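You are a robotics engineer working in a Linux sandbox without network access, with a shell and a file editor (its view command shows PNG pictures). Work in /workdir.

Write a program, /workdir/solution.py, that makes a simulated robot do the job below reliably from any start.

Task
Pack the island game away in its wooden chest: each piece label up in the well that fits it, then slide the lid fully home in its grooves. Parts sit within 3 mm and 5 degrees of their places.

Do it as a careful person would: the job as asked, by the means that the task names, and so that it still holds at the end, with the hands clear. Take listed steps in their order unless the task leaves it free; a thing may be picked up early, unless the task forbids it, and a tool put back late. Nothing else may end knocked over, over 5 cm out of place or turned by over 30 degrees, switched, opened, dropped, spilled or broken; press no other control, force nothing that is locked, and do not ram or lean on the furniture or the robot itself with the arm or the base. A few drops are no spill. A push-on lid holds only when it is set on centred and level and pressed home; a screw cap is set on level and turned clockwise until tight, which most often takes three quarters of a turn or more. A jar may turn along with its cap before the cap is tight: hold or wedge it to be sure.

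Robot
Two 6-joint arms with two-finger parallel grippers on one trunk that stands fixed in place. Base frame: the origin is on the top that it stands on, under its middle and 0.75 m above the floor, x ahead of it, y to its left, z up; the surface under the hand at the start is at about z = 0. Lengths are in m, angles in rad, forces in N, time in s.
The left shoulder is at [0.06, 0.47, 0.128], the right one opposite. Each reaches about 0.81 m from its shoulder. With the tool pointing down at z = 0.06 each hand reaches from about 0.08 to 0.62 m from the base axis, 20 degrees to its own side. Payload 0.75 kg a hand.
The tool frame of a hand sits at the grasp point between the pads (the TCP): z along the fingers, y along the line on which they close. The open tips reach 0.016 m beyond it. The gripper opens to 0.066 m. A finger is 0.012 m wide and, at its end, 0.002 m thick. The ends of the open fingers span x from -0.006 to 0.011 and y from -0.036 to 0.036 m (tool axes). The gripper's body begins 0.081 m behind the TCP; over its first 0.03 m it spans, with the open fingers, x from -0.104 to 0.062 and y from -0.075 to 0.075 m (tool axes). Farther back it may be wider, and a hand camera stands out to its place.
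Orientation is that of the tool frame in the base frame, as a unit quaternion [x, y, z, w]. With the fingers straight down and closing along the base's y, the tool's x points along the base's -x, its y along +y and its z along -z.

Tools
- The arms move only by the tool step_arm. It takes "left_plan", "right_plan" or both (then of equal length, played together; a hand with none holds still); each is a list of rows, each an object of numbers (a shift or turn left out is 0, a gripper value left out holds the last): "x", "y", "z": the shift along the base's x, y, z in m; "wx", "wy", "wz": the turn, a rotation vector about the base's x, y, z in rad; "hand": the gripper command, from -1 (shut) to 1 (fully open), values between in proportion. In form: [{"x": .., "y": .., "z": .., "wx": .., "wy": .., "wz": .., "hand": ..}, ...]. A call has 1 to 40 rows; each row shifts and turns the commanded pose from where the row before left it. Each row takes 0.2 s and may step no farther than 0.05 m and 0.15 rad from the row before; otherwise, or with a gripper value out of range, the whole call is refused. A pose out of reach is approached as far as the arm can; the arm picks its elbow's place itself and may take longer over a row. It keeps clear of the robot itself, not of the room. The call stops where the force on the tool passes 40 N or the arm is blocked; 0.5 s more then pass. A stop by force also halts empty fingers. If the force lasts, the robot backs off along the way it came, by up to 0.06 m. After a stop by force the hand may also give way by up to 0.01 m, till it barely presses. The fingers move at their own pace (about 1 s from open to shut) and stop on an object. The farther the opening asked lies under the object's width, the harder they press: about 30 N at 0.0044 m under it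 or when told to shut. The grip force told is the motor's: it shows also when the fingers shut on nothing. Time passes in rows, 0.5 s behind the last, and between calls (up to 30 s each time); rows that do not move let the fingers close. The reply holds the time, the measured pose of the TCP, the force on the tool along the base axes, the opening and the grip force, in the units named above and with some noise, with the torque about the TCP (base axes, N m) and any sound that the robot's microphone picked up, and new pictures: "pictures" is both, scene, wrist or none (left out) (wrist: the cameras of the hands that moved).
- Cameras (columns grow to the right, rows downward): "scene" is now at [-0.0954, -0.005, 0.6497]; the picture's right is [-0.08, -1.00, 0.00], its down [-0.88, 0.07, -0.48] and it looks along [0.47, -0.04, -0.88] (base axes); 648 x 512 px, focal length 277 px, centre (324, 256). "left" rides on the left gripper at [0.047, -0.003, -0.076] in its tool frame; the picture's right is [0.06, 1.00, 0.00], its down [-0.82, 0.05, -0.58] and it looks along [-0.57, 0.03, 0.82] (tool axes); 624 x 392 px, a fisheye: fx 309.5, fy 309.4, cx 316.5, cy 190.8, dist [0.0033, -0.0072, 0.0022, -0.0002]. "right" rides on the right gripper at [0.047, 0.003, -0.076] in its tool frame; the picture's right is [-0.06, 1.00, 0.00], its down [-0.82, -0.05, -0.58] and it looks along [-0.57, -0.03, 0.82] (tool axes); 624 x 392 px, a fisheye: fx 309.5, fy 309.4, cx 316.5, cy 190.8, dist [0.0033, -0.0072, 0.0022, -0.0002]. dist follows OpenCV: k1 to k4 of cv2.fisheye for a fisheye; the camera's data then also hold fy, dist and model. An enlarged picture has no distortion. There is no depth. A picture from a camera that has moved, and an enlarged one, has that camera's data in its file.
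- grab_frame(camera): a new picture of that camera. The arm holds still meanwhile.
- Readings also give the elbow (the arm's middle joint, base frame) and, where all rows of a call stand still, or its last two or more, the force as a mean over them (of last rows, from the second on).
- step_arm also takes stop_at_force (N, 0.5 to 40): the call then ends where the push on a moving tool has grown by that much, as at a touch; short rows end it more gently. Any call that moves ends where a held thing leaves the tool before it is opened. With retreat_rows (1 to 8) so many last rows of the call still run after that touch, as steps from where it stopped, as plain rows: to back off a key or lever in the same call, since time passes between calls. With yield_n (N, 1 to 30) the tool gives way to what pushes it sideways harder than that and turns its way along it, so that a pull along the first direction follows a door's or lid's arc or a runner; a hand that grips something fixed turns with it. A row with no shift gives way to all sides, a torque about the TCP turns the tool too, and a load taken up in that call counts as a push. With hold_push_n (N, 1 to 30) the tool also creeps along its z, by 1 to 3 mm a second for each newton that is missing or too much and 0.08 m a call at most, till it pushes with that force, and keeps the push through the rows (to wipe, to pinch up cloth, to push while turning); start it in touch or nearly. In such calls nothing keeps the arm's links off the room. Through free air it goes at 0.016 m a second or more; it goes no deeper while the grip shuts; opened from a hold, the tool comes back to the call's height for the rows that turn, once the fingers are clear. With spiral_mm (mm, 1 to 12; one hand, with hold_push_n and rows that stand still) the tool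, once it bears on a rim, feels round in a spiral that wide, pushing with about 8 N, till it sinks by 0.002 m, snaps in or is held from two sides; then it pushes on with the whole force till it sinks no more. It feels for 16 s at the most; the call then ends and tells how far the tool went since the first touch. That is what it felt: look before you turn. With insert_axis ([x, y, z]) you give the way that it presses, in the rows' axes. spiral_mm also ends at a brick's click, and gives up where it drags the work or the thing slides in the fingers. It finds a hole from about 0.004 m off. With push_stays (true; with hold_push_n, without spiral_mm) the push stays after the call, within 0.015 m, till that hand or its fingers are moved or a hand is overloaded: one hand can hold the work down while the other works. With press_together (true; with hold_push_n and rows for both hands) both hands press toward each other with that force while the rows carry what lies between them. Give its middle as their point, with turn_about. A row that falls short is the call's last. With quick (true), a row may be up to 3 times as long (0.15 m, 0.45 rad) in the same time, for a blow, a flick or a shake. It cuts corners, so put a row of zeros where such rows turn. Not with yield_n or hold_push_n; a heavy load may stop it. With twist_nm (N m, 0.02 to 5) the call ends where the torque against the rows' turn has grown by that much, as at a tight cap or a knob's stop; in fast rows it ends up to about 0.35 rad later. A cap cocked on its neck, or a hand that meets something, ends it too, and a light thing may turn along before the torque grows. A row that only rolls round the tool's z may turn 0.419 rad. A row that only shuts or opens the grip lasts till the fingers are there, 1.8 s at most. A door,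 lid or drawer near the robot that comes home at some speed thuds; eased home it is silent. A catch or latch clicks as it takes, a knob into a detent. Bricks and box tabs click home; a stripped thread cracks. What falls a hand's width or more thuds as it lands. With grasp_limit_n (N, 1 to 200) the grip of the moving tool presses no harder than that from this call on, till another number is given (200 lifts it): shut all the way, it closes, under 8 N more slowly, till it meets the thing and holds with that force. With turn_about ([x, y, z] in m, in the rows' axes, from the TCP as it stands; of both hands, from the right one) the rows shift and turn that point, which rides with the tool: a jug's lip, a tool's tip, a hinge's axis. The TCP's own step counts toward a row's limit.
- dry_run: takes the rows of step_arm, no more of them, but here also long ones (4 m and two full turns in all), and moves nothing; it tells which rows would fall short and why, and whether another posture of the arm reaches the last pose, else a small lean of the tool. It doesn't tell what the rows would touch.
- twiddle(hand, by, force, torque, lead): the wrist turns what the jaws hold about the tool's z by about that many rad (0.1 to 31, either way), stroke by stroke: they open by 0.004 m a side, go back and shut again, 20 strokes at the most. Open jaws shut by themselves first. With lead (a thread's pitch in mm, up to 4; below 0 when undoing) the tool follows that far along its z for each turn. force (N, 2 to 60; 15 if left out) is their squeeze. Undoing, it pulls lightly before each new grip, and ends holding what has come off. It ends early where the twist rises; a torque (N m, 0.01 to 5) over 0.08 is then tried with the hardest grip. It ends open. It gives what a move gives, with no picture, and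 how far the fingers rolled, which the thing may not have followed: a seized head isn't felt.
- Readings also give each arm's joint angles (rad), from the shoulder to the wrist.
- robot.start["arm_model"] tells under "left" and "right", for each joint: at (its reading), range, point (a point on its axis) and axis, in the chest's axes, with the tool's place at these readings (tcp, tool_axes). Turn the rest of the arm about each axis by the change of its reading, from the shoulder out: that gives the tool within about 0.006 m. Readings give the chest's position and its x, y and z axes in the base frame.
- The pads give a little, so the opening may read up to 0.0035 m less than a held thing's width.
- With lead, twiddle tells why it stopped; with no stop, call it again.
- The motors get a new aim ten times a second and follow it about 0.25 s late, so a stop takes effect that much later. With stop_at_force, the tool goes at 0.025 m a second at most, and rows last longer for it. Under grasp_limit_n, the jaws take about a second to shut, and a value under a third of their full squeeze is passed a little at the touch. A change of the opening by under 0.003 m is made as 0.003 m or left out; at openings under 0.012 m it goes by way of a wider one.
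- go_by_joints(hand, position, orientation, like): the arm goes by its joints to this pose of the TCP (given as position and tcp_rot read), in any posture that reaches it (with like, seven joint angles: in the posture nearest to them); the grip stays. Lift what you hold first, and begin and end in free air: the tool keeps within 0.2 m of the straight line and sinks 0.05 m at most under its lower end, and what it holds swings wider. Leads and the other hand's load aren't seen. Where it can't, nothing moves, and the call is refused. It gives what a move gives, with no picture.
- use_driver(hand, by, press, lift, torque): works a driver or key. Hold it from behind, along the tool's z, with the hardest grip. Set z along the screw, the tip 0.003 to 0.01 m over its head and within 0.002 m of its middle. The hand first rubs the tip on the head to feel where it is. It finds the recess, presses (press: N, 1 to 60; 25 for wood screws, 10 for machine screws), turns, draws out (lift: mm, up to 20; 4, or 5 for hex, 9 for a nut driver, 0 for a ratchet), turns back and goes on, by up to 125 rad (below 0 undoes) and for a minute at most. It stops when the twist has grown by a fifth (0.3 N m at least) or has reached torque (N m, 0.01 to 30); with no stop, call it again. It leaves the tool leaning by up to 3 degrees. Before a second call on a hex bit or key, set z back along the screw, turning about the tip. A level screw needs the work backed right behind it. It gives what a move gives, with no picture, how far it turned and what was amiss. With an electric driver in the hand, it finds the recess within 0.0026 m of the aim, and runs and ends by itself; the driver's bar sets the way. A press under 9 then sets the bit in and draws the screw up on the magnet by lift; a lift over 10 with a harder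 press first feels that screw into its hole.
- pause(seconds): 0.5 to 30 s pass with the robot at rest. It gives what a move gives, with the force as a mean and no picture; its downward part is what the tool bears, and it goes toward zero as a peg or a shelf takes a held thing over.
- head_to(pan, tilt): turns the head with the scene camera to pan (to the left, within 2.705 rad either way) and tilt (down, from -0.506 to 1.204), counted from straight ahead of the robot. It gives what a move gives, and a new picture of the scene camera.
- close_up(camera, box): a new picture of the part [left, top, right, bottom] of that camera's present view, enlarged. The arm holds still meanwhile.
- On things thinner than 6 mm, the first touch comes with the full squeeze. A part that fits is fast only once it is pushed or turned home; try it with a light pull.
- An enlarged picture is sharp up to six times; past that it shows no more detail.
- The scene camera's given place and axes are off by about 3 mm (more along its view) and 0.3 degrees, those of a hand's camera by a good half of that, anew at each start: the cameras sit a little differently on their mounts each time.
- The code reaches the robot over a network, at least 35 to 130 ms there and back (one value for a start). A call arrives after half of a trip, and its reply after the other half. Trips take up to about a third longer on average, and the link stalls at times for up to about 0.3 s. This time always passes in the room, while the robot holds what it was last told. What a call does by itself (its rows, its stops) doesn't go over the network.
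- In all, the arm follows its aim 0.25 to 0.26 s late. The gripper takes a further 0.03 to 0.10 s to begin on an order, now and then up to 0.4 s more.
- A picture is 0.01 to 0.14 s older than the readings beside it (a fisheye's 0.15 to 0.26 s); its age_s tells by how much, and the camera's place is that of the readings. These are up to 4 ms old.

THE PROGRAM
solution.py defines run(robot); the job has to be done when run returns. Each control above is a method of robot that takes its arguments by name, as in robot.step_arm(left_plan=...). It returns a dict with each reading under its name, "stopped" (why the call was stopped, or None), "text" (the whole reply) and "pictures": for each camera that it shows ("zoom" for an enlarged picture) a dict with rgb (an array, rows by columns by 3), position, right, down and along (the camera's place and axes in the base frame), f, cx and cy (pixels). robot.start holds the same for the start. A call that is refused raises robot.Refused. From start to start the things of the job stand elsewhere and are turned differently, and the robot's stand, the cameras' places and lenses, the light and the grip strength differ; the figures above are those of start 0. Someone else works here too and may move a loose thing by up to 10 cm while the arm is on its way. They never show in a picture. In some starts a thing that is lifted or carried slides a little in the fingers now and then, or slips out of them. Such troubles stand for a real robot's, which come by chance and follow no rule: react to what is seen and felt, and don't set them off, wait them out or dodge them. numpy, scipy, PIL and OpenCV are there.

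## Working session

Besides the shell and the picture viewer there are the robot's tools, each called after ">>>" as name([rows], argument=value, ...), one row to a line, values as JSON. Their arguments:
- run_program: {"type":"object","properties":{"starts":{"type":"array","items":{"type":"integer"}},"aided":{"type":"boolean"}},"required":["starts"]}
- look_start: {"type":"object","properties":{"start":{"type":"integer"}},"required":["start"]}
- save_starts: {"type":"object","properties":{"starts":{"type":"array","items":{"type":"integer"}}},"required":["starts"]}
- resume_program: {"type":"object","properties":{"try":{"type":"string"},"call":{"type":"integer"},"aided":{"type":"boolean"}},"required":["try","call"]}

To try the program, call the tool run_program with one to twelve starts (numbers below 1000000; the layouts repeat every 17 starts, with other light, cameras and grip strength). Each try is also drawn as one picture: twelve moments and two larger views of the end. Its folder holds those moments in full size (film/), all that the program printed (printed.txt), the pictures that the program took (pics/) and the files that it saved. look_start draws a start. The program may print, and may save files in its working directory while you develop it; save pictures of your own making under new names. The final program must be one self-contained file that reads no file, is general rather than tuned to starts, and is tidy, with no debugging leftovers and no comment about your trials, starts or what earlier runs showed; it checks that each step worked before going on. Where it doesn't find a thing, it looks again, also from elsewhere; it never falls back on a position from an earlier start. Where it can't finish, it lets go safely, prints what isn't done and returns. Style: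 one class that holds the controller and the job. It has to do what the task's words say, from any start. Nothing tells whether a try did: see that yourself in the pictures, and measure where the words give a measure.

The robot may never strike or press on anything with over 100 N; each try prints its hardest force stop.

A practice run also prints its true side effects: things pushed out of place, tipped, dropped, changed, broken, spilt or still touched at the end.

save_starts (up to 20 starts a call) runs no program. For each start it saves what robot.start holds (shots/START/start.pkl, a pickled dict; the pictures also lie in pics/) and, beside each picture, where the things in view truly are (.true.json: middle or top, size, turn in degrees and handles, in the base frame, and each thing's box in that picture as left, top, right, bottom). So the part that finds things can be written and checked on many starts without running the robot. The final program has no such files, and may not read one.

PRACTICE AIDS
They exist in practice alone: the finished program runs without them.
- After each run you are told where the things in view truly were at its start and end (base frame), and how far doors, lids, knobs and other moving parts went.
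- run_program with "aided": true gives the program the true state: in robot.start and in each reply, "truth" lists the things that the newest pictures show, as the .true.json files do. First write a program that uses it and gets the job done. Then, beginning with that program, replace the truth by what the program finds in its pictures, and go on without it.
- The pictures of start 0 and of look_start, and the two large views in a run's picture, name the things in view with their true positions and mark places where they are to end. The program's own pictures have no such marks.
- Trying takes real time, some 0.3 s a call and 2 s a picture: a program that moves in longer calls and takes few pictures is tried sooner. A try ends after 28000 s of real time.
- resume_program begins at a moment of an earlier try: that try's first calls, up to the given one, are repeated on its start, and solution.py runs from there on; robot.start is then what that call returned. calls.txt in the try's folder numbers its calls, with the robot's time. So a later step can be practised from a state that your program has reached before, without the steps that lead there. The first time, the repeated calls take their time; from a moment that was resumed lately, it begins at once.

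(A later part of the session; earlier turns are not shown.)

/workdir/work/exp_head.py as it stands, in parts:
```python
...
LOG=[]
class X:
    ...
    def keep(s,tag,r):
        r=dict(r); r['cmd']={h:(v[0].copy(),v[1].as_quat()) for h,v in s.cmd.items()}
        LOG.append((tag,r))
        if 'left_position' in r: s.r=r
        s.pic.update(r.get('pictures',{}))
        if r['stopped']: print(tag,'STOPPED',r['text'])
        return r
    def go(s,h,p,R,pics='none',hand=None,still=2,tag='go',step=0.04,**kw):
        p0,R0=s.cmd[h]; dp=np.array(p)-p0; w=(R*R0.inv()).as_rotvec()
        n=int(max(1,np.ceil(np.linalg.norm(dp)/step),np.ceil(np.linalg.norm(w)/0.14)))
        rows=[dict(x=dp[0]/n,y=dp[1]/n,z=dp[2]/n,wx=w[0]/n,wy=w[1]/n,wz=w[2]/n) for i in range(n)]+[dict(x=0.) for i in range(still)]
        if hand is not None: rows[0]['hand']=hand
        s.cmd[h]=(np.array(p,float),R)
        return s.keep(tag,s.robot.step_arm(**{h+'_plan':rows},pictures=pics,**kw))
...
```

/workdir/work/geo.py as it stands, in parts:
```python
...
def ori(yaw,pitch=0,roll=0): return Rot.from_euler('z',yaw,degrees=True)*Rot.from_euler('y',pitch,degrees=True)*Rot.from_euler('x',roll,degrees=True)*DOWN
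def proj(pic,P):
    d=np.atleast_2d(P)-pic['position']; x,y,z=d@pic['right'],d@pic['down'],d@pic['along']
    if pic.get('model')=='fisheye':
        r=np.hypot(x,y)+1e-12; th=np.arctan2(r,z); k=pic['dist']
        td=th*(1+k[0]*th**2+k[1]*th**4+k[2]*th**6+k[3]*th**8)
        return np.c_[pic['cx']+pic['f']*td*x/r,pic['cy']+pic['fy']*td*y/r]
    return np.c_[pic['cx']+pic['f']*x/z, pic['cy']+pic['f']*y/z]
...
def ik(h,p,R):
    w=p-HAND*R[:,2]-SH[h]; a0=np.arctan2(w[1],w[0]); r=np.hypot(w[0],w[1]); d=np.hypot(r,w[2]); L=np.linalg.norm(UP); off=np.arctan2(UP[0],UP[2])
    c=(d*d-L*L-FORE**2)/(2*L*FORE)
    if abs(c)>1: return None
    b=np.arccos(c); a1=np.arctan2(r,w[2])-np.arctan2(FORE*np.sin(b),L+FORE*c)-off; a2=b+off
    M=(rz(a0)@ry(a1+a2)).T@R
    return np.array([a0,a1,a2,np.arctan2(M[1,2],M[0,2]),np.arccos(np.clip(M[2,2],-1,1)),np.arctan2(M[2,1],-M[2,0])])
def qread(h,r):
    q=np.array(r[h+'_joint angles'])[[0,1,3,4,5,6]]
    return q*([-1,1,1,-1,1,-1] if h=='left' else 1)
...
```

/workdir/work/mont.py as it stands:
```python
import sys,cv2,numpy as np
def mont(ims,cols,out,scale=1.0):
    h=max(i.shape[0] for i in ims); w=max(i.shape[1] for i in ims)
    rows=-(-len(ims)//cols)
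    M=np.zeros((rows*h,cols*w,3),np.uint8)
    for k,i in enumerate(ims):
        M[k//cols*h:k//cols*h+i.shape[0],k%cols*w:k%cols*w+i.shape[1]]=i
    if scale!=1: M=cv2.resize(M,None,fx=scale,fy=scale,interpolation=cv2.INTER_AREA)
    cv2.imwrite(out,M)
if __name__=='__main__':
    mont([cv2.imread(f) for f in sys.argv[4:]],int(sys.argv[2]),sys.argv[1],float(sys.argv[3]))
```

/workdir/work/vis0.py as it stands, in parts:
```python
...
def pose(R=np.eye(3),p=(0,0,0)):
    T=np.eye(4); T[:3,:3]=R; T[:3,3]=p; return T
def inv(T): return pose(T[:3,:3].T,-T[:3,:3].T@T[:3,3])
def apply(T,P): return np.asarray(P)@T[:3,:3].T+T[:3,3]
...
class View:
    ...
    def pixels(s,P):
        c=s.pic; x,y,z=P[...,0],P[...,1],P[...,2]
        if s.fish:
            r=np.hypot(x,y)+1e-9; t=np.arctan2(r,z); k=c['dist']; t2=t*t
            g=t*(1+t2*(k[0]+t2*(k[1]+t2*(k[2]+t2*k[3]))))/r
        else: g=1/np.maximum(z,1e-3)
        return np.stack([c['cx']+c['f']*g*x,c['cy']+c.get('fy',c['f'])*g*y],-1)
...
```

```bash
cd /workdir; cat > work/exp4.py <<'EOF'
def run(robot):
    x=X(robot)
    try:
        x.go('left',[0.3,0.4,0.25],ori(0))
        h='right'; p,R=np.array([0.33,-0.10,0.2]),ori(20,0)
        x.go(h,p,R,tag='init')
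        for i in range(8): x.go(h,p,R,still=0,tag='zero')
        for i in range(16): p=p+[0.0005,0,0]; x.go(h,p,R,still=0,tag='x')
        for i in range(16): p=p+[0,0.0005,0]; x.go(h,p,R,still=0,tag='y')
        for i in range(20): R=Rot.from_rotvec([0,0,0.002])*R; x.go(h,p,R,still=0,tag='wz')
        for i in range(20): R=Rot.from_rotvec([0.002,0,0])*R; x.go(h,p,R,still=0,tag='wx')
        for i in range(8): x.go(h,p,R,still=0,tag='zero2')
        for i in range(6): x.keep('pause',robot.pause(seconds=1))
        for i in range(10):
            x.go(h,p+[0,0,0.02],R,still=0,tag='up'); x.go(h,p,R,still=0,tag='down')
        for i in range(4): x.keep('pause2',robot.pause(seconds=0.5))
        x.keep('force',robot.step_arm(right_plan=[dict(z=-0.01)]*3,stop_at_force=0.5)); print(x.r['text'])
        for i in range(3): x.go(h,p,R,still=0,tag='zero3')
    finally:
        pickle.dump(LOG,open('log.pkl','wb'))
EOF
cat work/geo.py work/exp_head.py work/exp4.py > solution.py
```

```text
(no output)
```

>>> run_program(starts=[1])

```text
start 1: the program ran to its end; ended at 106 s after 124 calls; force stops 0; side effects: none; picture: runs/006_start1/film.png
truly, at the start (base frame, m): wooden game chest middle [0.305, -0.04, 0.032], turned -90.0 degrees; map tile box middle [0.329, 0.165, 0.025], turned 137.0 degrees; dice cup middle [0.12, 0.215, 0.022], turned 171.0 degrees; sand timer middle [0.296, -0.279, 0.027], turned 3.0 degrees; ship box middle [0.574, 0.335, 0.018], turned 139.0 degrees; tide card box middle [0.415, 0.206, 0.027], turned 144.0 degrees; pawn box middle [0.529, 0.101, 0.017], turned 22.0 degrees; coin tin middle [0.18, -0.106, 0.016], turned 76.0 degrees; sliding lid middle [0.422, -0.307, 0.017], turned -91.0 degrees; parts tray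 middle [0.34, 0.245, 0.006], turned -90.0 degrees; parts tray middle [0.374, -0.306, 0.006], turned -91.0 degrees
truly, at the end (base frame, m): wooden game chest middle [0.305, -0.04, 0.032], turned -90.0 degrees; map tile box middle [0.329, 0.165, 0.025], turned 137.0 degrees; dice cup middle [0.12, 0.215, 0.022], turned 171.0 degrees; sand timer middle [0.296, -0.279, 0.027], turned 3.0 degrees; ship box middle [0.574, 0.335, 0.018], turned 139.0 degrees; tide card box middle [0.415, 0.206, 0.027], turned 144.0 degrees; pawn box middle [0.529, 0.101, 0.017], turned 22.0 degrees; coin tin middle [0.18, -0.106, 0.016], turned 76.0 degrees; sliding lid middle [0.422, -0.307, 0.017], turned -91.0 degrees; parts tray middle [0.374, -0.306, 0.006], turned -91.0 degrees; parts tray middle [0.34, 0.245, 0.006], turned -90.0 degrees
force STOPPED t: 103.3
left_position: [0.2996, 0.3998, 0.2521]
left_tcp_rot: [-0.002, 1.0, -0.004, 0.0]
left_wrist_force: [0.4, -0.3, 0.1]
left_wrist_torque: [0.01, 0.0, -0.01]
left_finger_gap: 0.066
left_gripper_force: 0.0
left_joint angles: [0.278, -0.36, 0.0, 1.857, 0.009, 1.642, 0.281]
left_elbow: [0.0121, 0.4841, 0.4301]
right_position: [0.3368, -0.0926, 0.1941]
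right_tcp_rot: [-0.193, 0.981, 0.019, -0.003]
right_wrist_force: [-2.6, -2.8, -2.0]
right_wrist_torque: [0.05, -0.07, -0.03]
right_finger_gap: 0.066
right_gripper_force: 0.2
right_joint angles: [0.923, 0.372, 0.0, 1.175, 0.033, 1.576, 0.534]
right_elbow: [0.159, -0.3389, 0.386]
right joints allow a turn about the tool's z of: [2.443, -3.491]
chest position: [-0.0001, -0.0001, 0.1279]
chest axes: [[1.0, 0.0, 0.0], [0.0, 1.0, 0.0], [0.0, 0.0, 1.0]]
head pan, tilt: [-0.044, 1.065]
stopped in row 1 (right hand): the force on the tool changed by as much as was asked; the commanded pose now lies on the row's line, as far along as the tool got
t: 103.3
left_position: [0.2996, 0.3998, 0.2521]
left_tcp_rot: [-0.002, 1.0, -0.004, 0.0]
left_wrist_force: [0.4, -0.3, 0.1]
left_wrist_torque: [0.01, 0.0, -0.01]
left_finger_gap: 0.066
left_gripper_force: 0.0
left_joint angles: [0.278, -0.36, 0.0, 1.857, 0.009, 1.642, 0.281]
left_elbow: [0.0121, 0.4841, 0.4301]
right_position: [0.3368, -0.0926, 0.1941]
right_tcp_rot: [-0.193, 0.981, 0.019, -0.003]
right_wrist_force: [-2.6, -2.8, -2.0]
right_wrist_torque: [0.05, -0.07, -0.03]
right_finger_gap: 0.066
right_gripper_force: 0.2
right_joint angles: [0.923, 0.372, 0.0, 1.175, 0.033, 1.576, 0.534]
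right_elbow: [0.159, -0.3389, 0.386]
right joints allow a turn about the tool's z of: [2.443, -3.491]
chest position: [-0.0001, -0.0001, 0.1279]
chest axes: [[1.0, 0.0, 0.0], [0.0, 1.0, 0.0], [0.0, 0.0, 1.0]]
head pan, tilt: [-0.044, 1.065]
stopped in row 1 (right hand): the force on the tool changed by as much as was asked; the commanded pose now lies on the row's line, as far along as the tool got
```

```bash
cd /workdir/work; cat > an5.py <<'EOF'
import pickle,numpy as np
from geo import *
L=pickle.load(open('../runs/006_start1/log.pkl','rb')); h='right'
r0=L[2][1]; q0=qread(h,r0); qc0=ik(h,r0['cmd'][h][0],Rot.from_quat(r0['cmd'][h][1]).as_matrix())
f=lambda v:' '.join('%4d'%round(x) for x in v); g=lambda v:' '.join('%5.1f'%x for x in v)
print(f((qc0-q0)*1e3))
for i,(t,r) in enumerate(L[2:]):
    if t in('x','y','wz','wx') and i%2: continue
    qc=ik(h,r['cmd'][h][0],Rot.from_quat(r['cmd'][h][1]).as_matrix())
    print('%-5s'%t,'%5.1f'%r['t'],f((qc-qc0)*1e3),'|',f((qread(h,r)-q0)*1e3),'|',g((r[h+'_position']-r['cmd'][h][0])*1e3))
EOF
python3 an5.py
```

```text
   6  -20   -4   -5   -2   -1
init    3.6    0    0    0    0    0    0 |    0    0    0    0    0    0 |   1.8  -0.7 -10.6
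zero    4.3    0    0    0    0    0    0 |    0    0    0    0    0    0 |   1.7  -0.7 -10.4
zero    5.1    0    0    0    0    0    0 |    0   -1    0    0    0    0 |   1.6  -0.7 -10.3
zero    5.9    0    0    0    0    0    0 |    0   -1    0    0    0    0 |   1.6  -0.7 -10.2
zero    6.7    0    0    0    0    0    0 |    0   -1    2    0    0    0 |   1.6  -0.9 -10.0
zero    7.5    0    0    0    0    0    0 |    0   -1    2    0   -2    0 |   1.5  -0.9  -9.9
zero    8.3    0    0    0    0    0    0 |    1   -3    2    0   -2    0 |   1.4  -0.9  -9.7
zero    9.1    0    0    0    0    0    0 |    1   -3    2    0   -2    0 |   1.4  -0.9  -9.6
zero    9.8    0    0    0    0    0    0 |    1   -3    2    0   -2    0 |   1.2  -0.8  -9.5
x      11.4   -2    2   -4    0    1   -2 |    1   -3    2    0   -2    0 |   0.1  -0.8  -9.2
x      13.0   -4    5   -7    0    2   -4 |    1   -5    2    0   -2   -2 |  -0.9  -0.8  -8.8
x      14.5   -5    7  -11    0    4   -5 |    1   -5    0    0   -2   -4 |  -1.8  -0.8  -8.3
x      16.1   -7    9  -14    0    5   -7 |    0   -5    0    0   -2   -6 |  -2.3  -0.8  -7.9
x      17.7   -9   12  -18    0    6   -9 |   -2   -5   -4    0   -2   -6 |  -2.4  -0.7  -6.6
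x      19.2  -11   14  -21    0    7  -11 |   -4   -7   -9    0    0   -7 |  -2.3  -0.8  -5.1
x      20.8  -12   16  -25    0    9  -12 |   -4   -7  -14    0    1   -9 |  -2.7  -0.6  -3.6
x      22.4  -14   19  -29    0   10  -14 |   -5   -7  -16    0    1  -11 |  -3.2  -0.5  -3.1
y      24.0  -13   22  -34    0   12  -13 |   -5   -7  -18    0    3  -11 |  -2.5  -1.5  -2.5
y      25.5  -11   25  -39    0   14  -11 |   -5   -7  -25    0    5  -11 |  -2.2  -1.9  -0.7
y      27.1  -10   28  -44    0   15  -10 |   -5   -5  -33    0    8  -11 |  -1.5  -2.2   2.0
y      28.7   -9   32  -49    0   17   -9 |   -5   -5  -35    2    8  -11 |  -1.4  -3.0   2.3
y      30.2   -8   35  -54    0   19   -8 |   -5   -5  -40    2   10  -11 |  -1.3  -2.8   3.8
y      31.8   -6   38  -59    0   21   -6 |   -5   -3  -42    2   10  -11 |  -1.3  -3.5   4.0
y      33.4   -5   41  -64    0   23   -5 |   -4    0  -47    2   12   -9 |  -0.8  -3.8   3.8
y      35.0   -4   45  -69    0   24   -4 |   -4    4  -53    2   14   -7 |  -0.5  -3.4   3.2
wz     36.5   -4   45  -69    0   24   -8 |   -2    6  -56    2   15   -7 |  -1.0  -3.1   3.8
wz     38.1   -4   45  -69    0   24  -12 |   -2    6  -58    2   15   -9 |  -1.1  -2.7   3.8
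wz     39.7   -4   45  -69    0   24  -16 |    0    6  -58    2   15   -9 |  -1.3  -2.4   3.8
wz     41.2   -4   45  -69    0   24  -20 |    0    7  -60    0   17  -11 |  -1.4  -2.2   3.7
wz     42.8   -4   45  -69    0   24  -24 |    0    7  -60    0   19  -18 |  -1.5  -2.2   3.6
wz     44.4   -4   45  -69    0   24  -28 |    0    9  -60    0   19  -23 |  -1.5  -2.1   3.5
wz     45.9   -4   45  -69    0   24  -32 |    0   11  -61    0   21  -27 |  -1.5  -2.3   3.0
wz     47.5   -4   45  -69    0   24  -36 |    0   11  -63    2   21  -33 |  -1.5  -2.0   3.0
wz     49.1   -4   45  -69    0   24  -40 |    0   11  -63    2   21  -40 |  -1.5  -1.9   2.8
wz     50.6   -4   45  -69    0   24  -44 |    0   11  -61    2   19  -40 |  -1.3  -1.8   2.6
wx     52.2   -5   42  -65    2   20  -45 |    0   12  -61    2   19  -40 |  -1.6  -1.7   2.3
wx     53.8   -6   39  -61    5   15  -46 |    0   12  -61    2   19  -40 |  -1.6  -1.6   2.1
wx     55.5   -7   37  -57    7   10  -46 |    0   12  -58    7   10  -47 |  -1.7  -0.2   0.8
wx     57.0   -8   34  -53   10    6  -47 |    0   12  -58    7   10  -47 |  -1.5  -0.2   0.8
wx     58.6   -9   32  -49   12    1  -48 |   -2   12  -47   12    1  -49 |  -1.4  -0.3  -2.1
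wx     60.2  -10   29  -44   14   -4  -49 |   -2   12  -46   12    0  -49 |  -1.5  -0.4  -2.3
wx     61.7  -11   26  -40   17   -8  -50 |   -4   12  -46   12    0  -51 |  -1.4  -0.4  -2.3
wx     63.3  -12   24  -36   19  -13  -51 |   -7   12  -46   23   -6  -54 |  -0.6   0.3  -2.6
wx     64.9  -13   21  -32   22  -18  -52 |   -7   12  -44   23   -6  -54 |  -0.6   0.2  -2.7
wx     66.5  -14   19  -28   24  -22  -53 |   -9   11  -32   26  -19  -56 |  -0.9   0.5  -6.0
zero2  67.2  -14   19  -28   24  -22  -53 |   -9   11  -32   26  -19  -56 |  -0.9   0.5  -6.0
zero2  68.0  -14   19  -28   24  -22  -53 |   -9   11  -32   26  -19  -56 |  -0.9   0.4  -6.0
zero2  68.8  -14   19  -28   24  -22  -53 |   -9   11  -32   26  -19  -56 |  -0.9   0.3  -5.9
zero2  69.6  -14   19  -28   24  -22  -53 |   -9   11  -30   26  -19  -56 |  -0.9   0.3  -5.9
zero2  70.4  -14   19  -28   24  -22  -53 |   -9   11  -30   26  -19  -56 |  -0.9   0.2  -5.8
zero2  71.2  -14   19  -28   24  -22  -53 |   -9    9  -30   26  -19  -56 |  -0.9   0.2  -5.8
zero2  71.9  -14   19  -28   24  -22  -53 |   -9    9  -30   26  -19  -56 |  -0.9   0.1  -5.7
zero2  72.7  -14   19  -28   24  -22  -53 |   -9    9  -30   26  -19  -56 |  -0.9   0.1  -5.7
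pause  74.3  -14   19  -28   24  -22  -53 |   -9    9  -30   26  -19  -56 |  -0.9   0.0  -5.5
pause  75.9  -14   19  -28   24  -22  -53 |   -9    9  -30   26  -21  -56 |  -1.1   0.1  -5.4
pause  77.5  -14   19  -28   24  -22  -53 |   -9    7  -30   26  -21  -56 |  -1.1   0.0  -5.2
pause  79.0  -14   19  -28   24  -22  -53 |   -9    7  -28   26  -21  -56 |  -1.1   0.0  -5.1
pause  80.6  -14   19  -28   24  -22  -53 |   -9    7  -28   26  -21  -56 |  -1.1  -0.1  -4.9
pause  82.2  -14   19  -28   24  -22  -53 |  -11    7  -28   26  -21  -56 |  -1.0  -0.4  -4.7
up     83.1  -14   25 -105   24   48  -52 |  -11    7  -93   26   42  -56 |  -1.1  -1.2  -5.4
down   83.8  -14   19  -28   24  -22  -53 |  -11    6  -35   26  -16  -56 |  -0.7  -0.2  -2.8
up     84.6  -14   25 -105   24   48  -52 |  -11    7  -91   26   40  -56 |  -1.0  -1.2  -6.1
down   85.4  -14   19  -28   24  -22  -53 |  -11    6  -33   26  -16  -58 |  -0.8  -0.5  -2.9
up     86.2  -14   25 -105   24   48  -52 |  -11    6  -87   28   38  -56 |  -1.2  -1.3  -6.9
down   87.0  -14   19  -28   24  -22  -53 |  -11    6  -35   28  -14  -58 |  -0.5  -0.3  -2.6
up     87.8  -14   25 -105   24   48  -52 |  -11    6  -94   28   40  -56 |  -0.8  -0.8  -5.2
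down   88.6  -14   19  -28   24  -22  -53 |  -11    6  -35   28  -16  -58 |  -0.7  -0.4  -2.5
up     89.3  -14   25 -105   24   48  -52 |  -11    6  -93   28   40  -56 |  -1.1  -1.2  -5.4
down   90.1  -14   19  -28   24  -22  -53 |  -11    6  -37   28  -16  -58 |  -0.5   0.0  -1.8
up     90.9  -14   25 -105   24   48  -52 |  -11    6  -93   28   40  -56 |  -0.9  -0.9  -5.2
down   91.7  -14   19  -28   24  -22  -53 |  -11    6  -35   28  -18  -58 |  -0.5   0.0  -2.3
up     92.5  -14   25 -105   24   48  -52 |  -11    6  -96   28   42  -56 |  -0.9  -0.6  -3.9
down   93.3  -14   19  -28   24  -22  -53 |  -11    4  -40   28  -14  -56 |  -0.3   0.3  -0.2
up     94.1  -14   25 -105   24   48  -52 |  -11    6  -96   28   42  -56 |  -0.9  -0.6  -3.9
down   94.8  -14   19  -28   24  -22  -53 |  -11    4  -37   28  -16  -56 |  -0.6   0.0  -1.3
up     95.6  -14   25 -105   24   48  -52 |  -11    6  -94   28   40  -56 |  -0.9  -0.7  -4.6
down   96.4  -14   19  -28   24  -22  -53 |  -11    4  -40   28  -14  -56 |  -0.7  -0.1  -0.4
up     97.2  -14   25 -105   24   48  -52 |  -11    6  -98   28   43  -56 |  -1.1  -0.7  -3.6
down   98.0  -14   19  -28   24  -22  -53 |  -11    4  -40   28  -13  -56 |  -0.6  -0.1  -0.3
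pause2  99.1  -14   19  -28   24  -22  -53 |  -11    4  -37   28  -16  -58 |  -0.8  -0.2  -1.3
pause2 100.1  -14   19  -28   24  -22  -53 |  -11    4  -37   28  -16  -58 |  -0.8  -0.3  -1.5
pause2 101.2  -14   19  -28   24  -22  -53 |  -11    4  -35   28  -16  -58 |  -0.9  -0.4  -1.6
pause2 102.3  -14   19  -28   24  -22  -53 |  -11    4  -35   28  -16  -58 |  -0.9  -0.4  -1.6
force 103.3  -14   19  -28   24  -22  -53 |  -11    4  -19   28  -30  -58 |  -1.2  -0.6  -5.9
zero3 104.1  -14   19  -28   24  -22  -53 |  -11    4  -19   28  -30  -58 |  -1.1  -0.5  -5.7
zero3 104.9  -14   19  -28   24  -22  -53 |  -11    4  -21   28  -30  -58 |  -1.1  -0.5  -5.6
zero3 105.7  -14   19  -28   24  -22  -53 |  -11    2  -21   28  -30  -58 |  -1.1  -0.5  -5.4
```

```bash
cd /workdir/work; cat > an6.py <<'EOF'
import pickle,numpy as np,cv2
from mont import mont
L=pickle.load(open('../runs/005_start1/log.pkl','rb'))
ims=[]
for i in (2,4,5,6):
    im=L[i][1]['pictures']['right']['rgb'][:,:,::-1]
    im=(255*(im/255.)**0.55).astype(np.uint8); im=cv2.resize(im,None,fx=1.5,fy=1.5,interpolation=cv2.INTER_CUBIC)
    for u in range(0,624,50): cv2.line(im,(int(u*1.5),0),(int(u*1.5),8),(0,0,255)); cv2.putText(im,str(u),(int(u*1.5),20),0,0.4,(0,0,255))
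    for v in range(0,392,50): cv2.line(im,(0,int(v*1.5)),(8,int(v*1.5)),(0,0,255)); cv2.putText(im,str(v),(10,int(v*1.5)+4),0,0.4,(0,0,255))
    ims.append(im)
mont(ims,2,'a.png')
EOF
python3 an6.py
```

```text
(no output)
```

View /workdir/work/a.png

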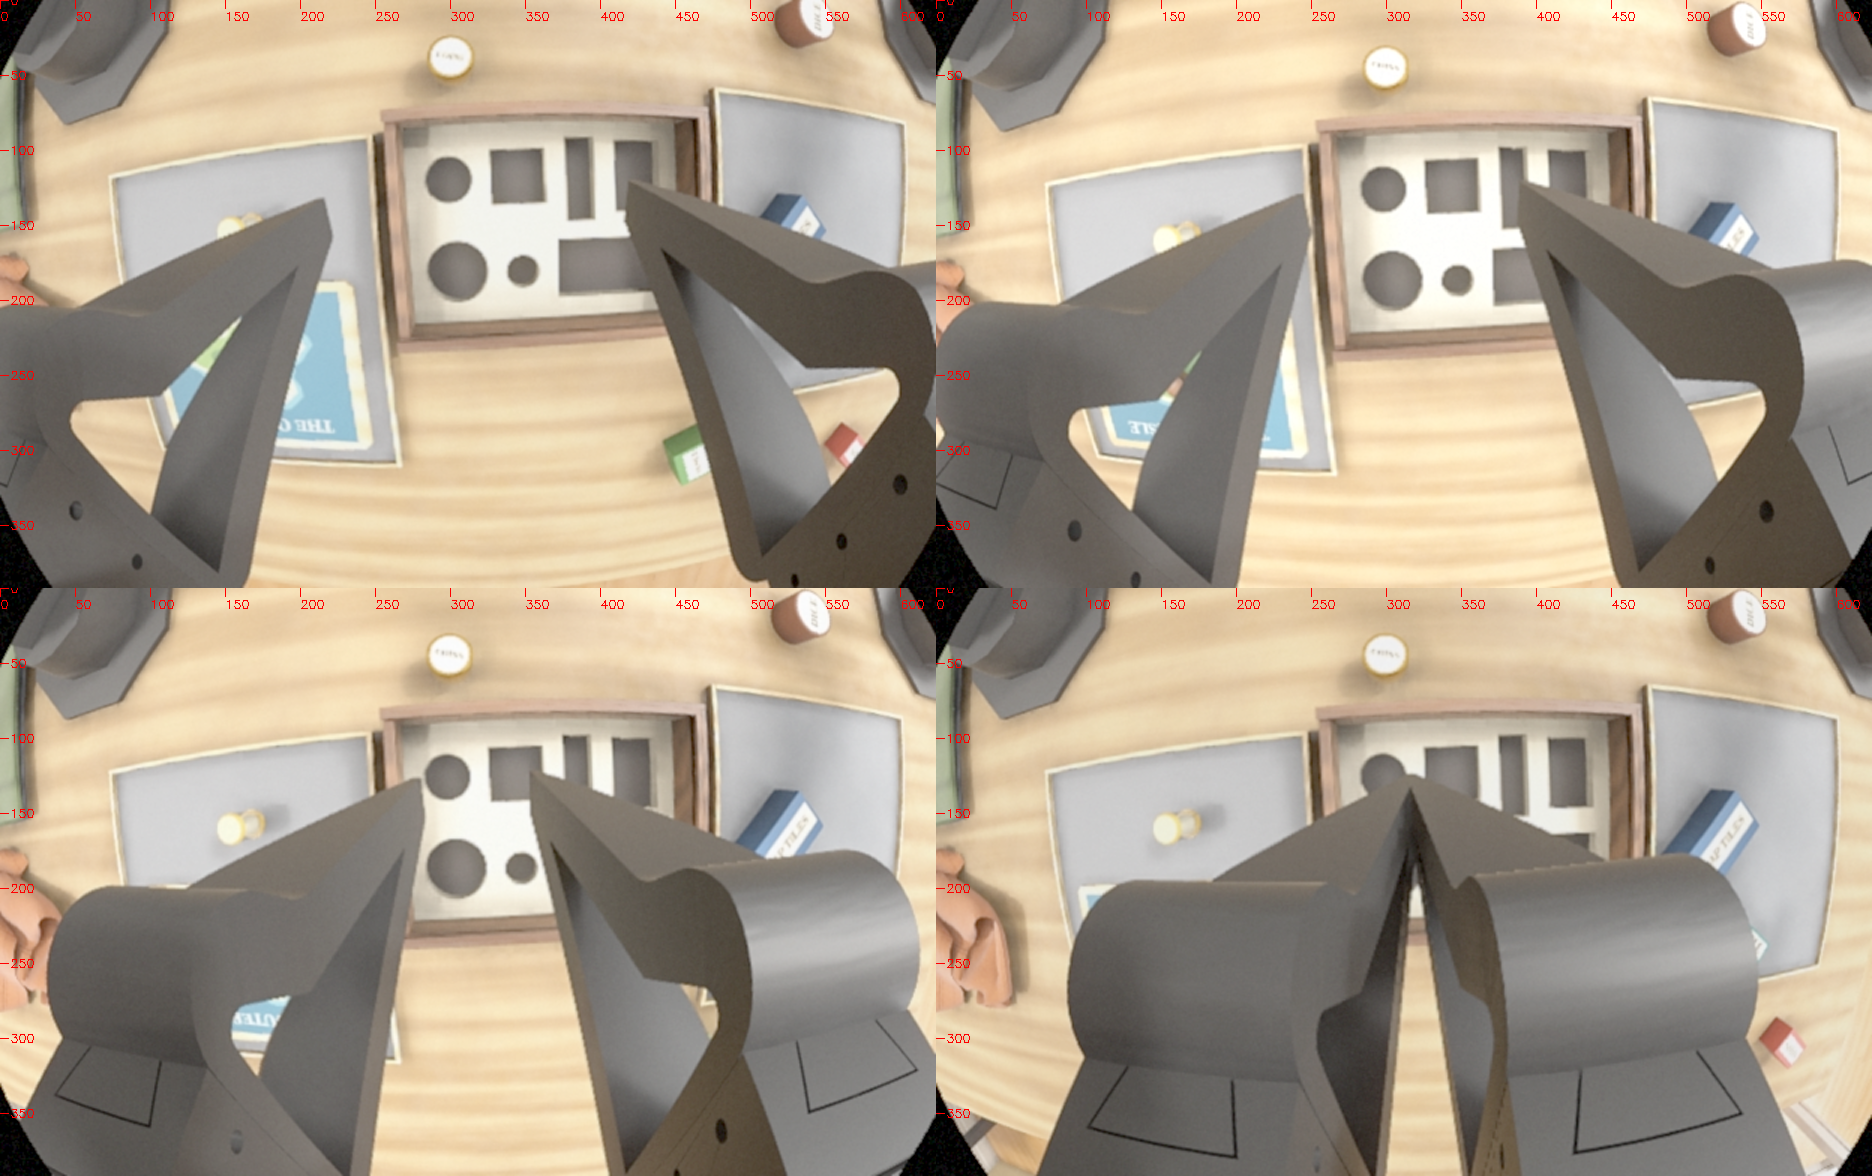

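```bash
cd /workdir/work; cat > an7.py <<'EOF'
import pickle,numpy as np,cv2
from vis0 import *
from scipy.optimize import least_squares
np.set_printoptions(precision=1,suppress=True)
L=pickle.load(open('../runs/005_start1/log.pkl','rb'))
r=L[2][1]; v=View(r['pictures']['right']); Ttc=inv(pose(Rotation.from_quat(r['right_tcp_rot']).as_matrix(),r['right_position']))@v.pose
print(Ttc[:3,3]*1e3)
G=[0.066,0.046,0.0232,0]; O=[(0,0),(936,0),(0,588),(936,588)]
F={'tipf':[(324,198),(629,181),(1302,194),(1522,181),(420,779),(532,771)],
'tipb':[(332,235),(625,218),(1310,231),(1519,218),(424,816),(530,808)],
'apex':[(298,265),(662,247),(1282,262),(1547,249),(403,849),(551,840)],
'holeb':[(218,572),(762,555),(1211,582),(1639,570)],
'kink':[(160,395),(806,366),(1160,400),(1676,377),(310,993),(645,976)],
'knuckle kink':[(140,316),(818,283),(1150,312),(1690,288),(306,897),(645,881)],
'screw':[(76,510),(900,484),(1075,530),(1766,511),(237,1141),(721,1130)]}
def px(X,k,c):
    s=-1 if k%2==0 else 1
    return v.pixels(apply(inv(Ttc),np.array([X[0],s*(X[1]+G[k//2]/2)+c,X[2]])))
ob=lambda u,k:(np.array(u)-O[k//2]+0.5)/1.5-0.5
for n,U in F.items():
    s=least_squares(lambda x:np.concatenate([px(x,k,x[3])-ob(u,k) for k,u in enumerate(U)]),[0,0,0,0.],x_scale=1e-3); print(n,s.x*1e3,abs(s.fun).max())
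def line(name,obs,z0,z1,x0):
    def res(x):
        out=[]
        for k,u in obs:
            t=np.linspace(-.3,1.3,400); C=np.array([px([x[0]+(x[2]-x[0])*a,x[1]+(x[3]-x[1])*a,z0+(z1-z0)*a],k,x[4]) for a in t[::8]]); d=C-ob(u,k); i=min(np.linalg.norm(d,axis=1).argmin(),len(C)-2); tt=C[i+1]-C[i]; out.append((tt[0]*d[i][1]-tt[1]*d[i][0])/np.linalg.norm(tt))
        return out
    s=least_squares(res,np.array(x0)*1e-3,x_scale=1e-3,diff_step=None); print(name,'at z',z0,z1,s.x*1e3,abs(s.fun).max())
line('outer',[(0,(318,198)),(0,(85,309)),(1,(635,181)),(1,(870,268)),(2,(1296,194)),(2,(1062,304)),(3,(1528,181)),(3,(1790,269)),(4,(412,779)),(4,(190,888)),(5,(540,771)),(5,(770,860)),(6,(1403,775)),(6,(1212,881)),(7,(1418,775)),(7,(1606,861))],0.016,-0.02,[5,2,20,15,0])
line('back',[(0,(332,235)),(0,(252,560)),(1,(625,218)),(1,(733,560)),(2,(1310,231)),(2,(1241,585)),(3,(1519,218)),(3,(1615,585)),(4,(424,816)),(4,(369,1170)),(5,(530,808)),(5,(609,1170)),(6,(1392,1170)),(7,(1462,1170))],0.016,-0.05,[-5,0,-20,2,0])
EOF
python3 an7.py
```

```text
[ 46.8   3.1 -77.1]
tipf [ 9.   0.3 13.4  1.1] 0.8667166452003272
tipb [ 0.4  0.  12.8  1. ] 0.8617549438750416
apex [ 2.9  2.  -4.6  1. ] 1.1472826669967446
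holeb [-16.5   7.3 -58.2   0.8] 0.5632053323960804
kink [ 11.1   6.1 -46.2   1.1] 1.5860828825850604
knuckle kink [ 21.8   4.3 -43.9   1.7] 3.087297464297592
screw [ 13.    7.7 -65.    0.9] 0.6403800003861306
outer at z 0.016 -0.02 [ 9.2 -1.3 15.7 15.2  1.1] 4.625605629817849
back at z 0.016 -0.05 [  1.4  -0.2 -20.7   5.2   1. ] 3.892438919461552
```

```bash
cd /workdir; cat > work/exp5.py <<'EOF'
def run(robot):
    x=X(robot)
    try:
        x.keep('head',robot.head_to(pan=0.0,tilt=1.0))
        for h,s in (('left',1),('right',-1)):
            x.go(h,[0.34,s*0.4,0.25],ori(0),still=0)
            x.go(h,[0.24,s*0.66,0.25],ori(s*45),'scene' if s<0 else 'none',still=0)
        pic=x.pic['scene']
        for cx in (0.14,0.50):
            for cy in (0.36,0.0,-0.36):
                uv=proj(pic,[[cx+a*0.23,cy+b*0.23,z] for a in (-1,1) for b in (-1,1) for z in (0,0.05)])
                lo=np.maximum(uv.min(0),0); hi=np.minimum(uv.max(0),[648,512])
                x.keep('tile',robot.close_up(camera='scene',box=[int(lo[0]),int(lo[1]),int(hi[0]),int(hi[1])]))
    finally:
        pickle.dump([(t,r) for t,r in LOG if t not in ('head','start')]+[('truth',robot.start['truth'])],open('log.pkl','wb'))
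EOF
cat work/geo.py work/exp_head.py work/exp5.py > solution.py; df -h /workdir | tail -1
```

```text
/dev/vda        252G  1.6G   80G   2% /
```

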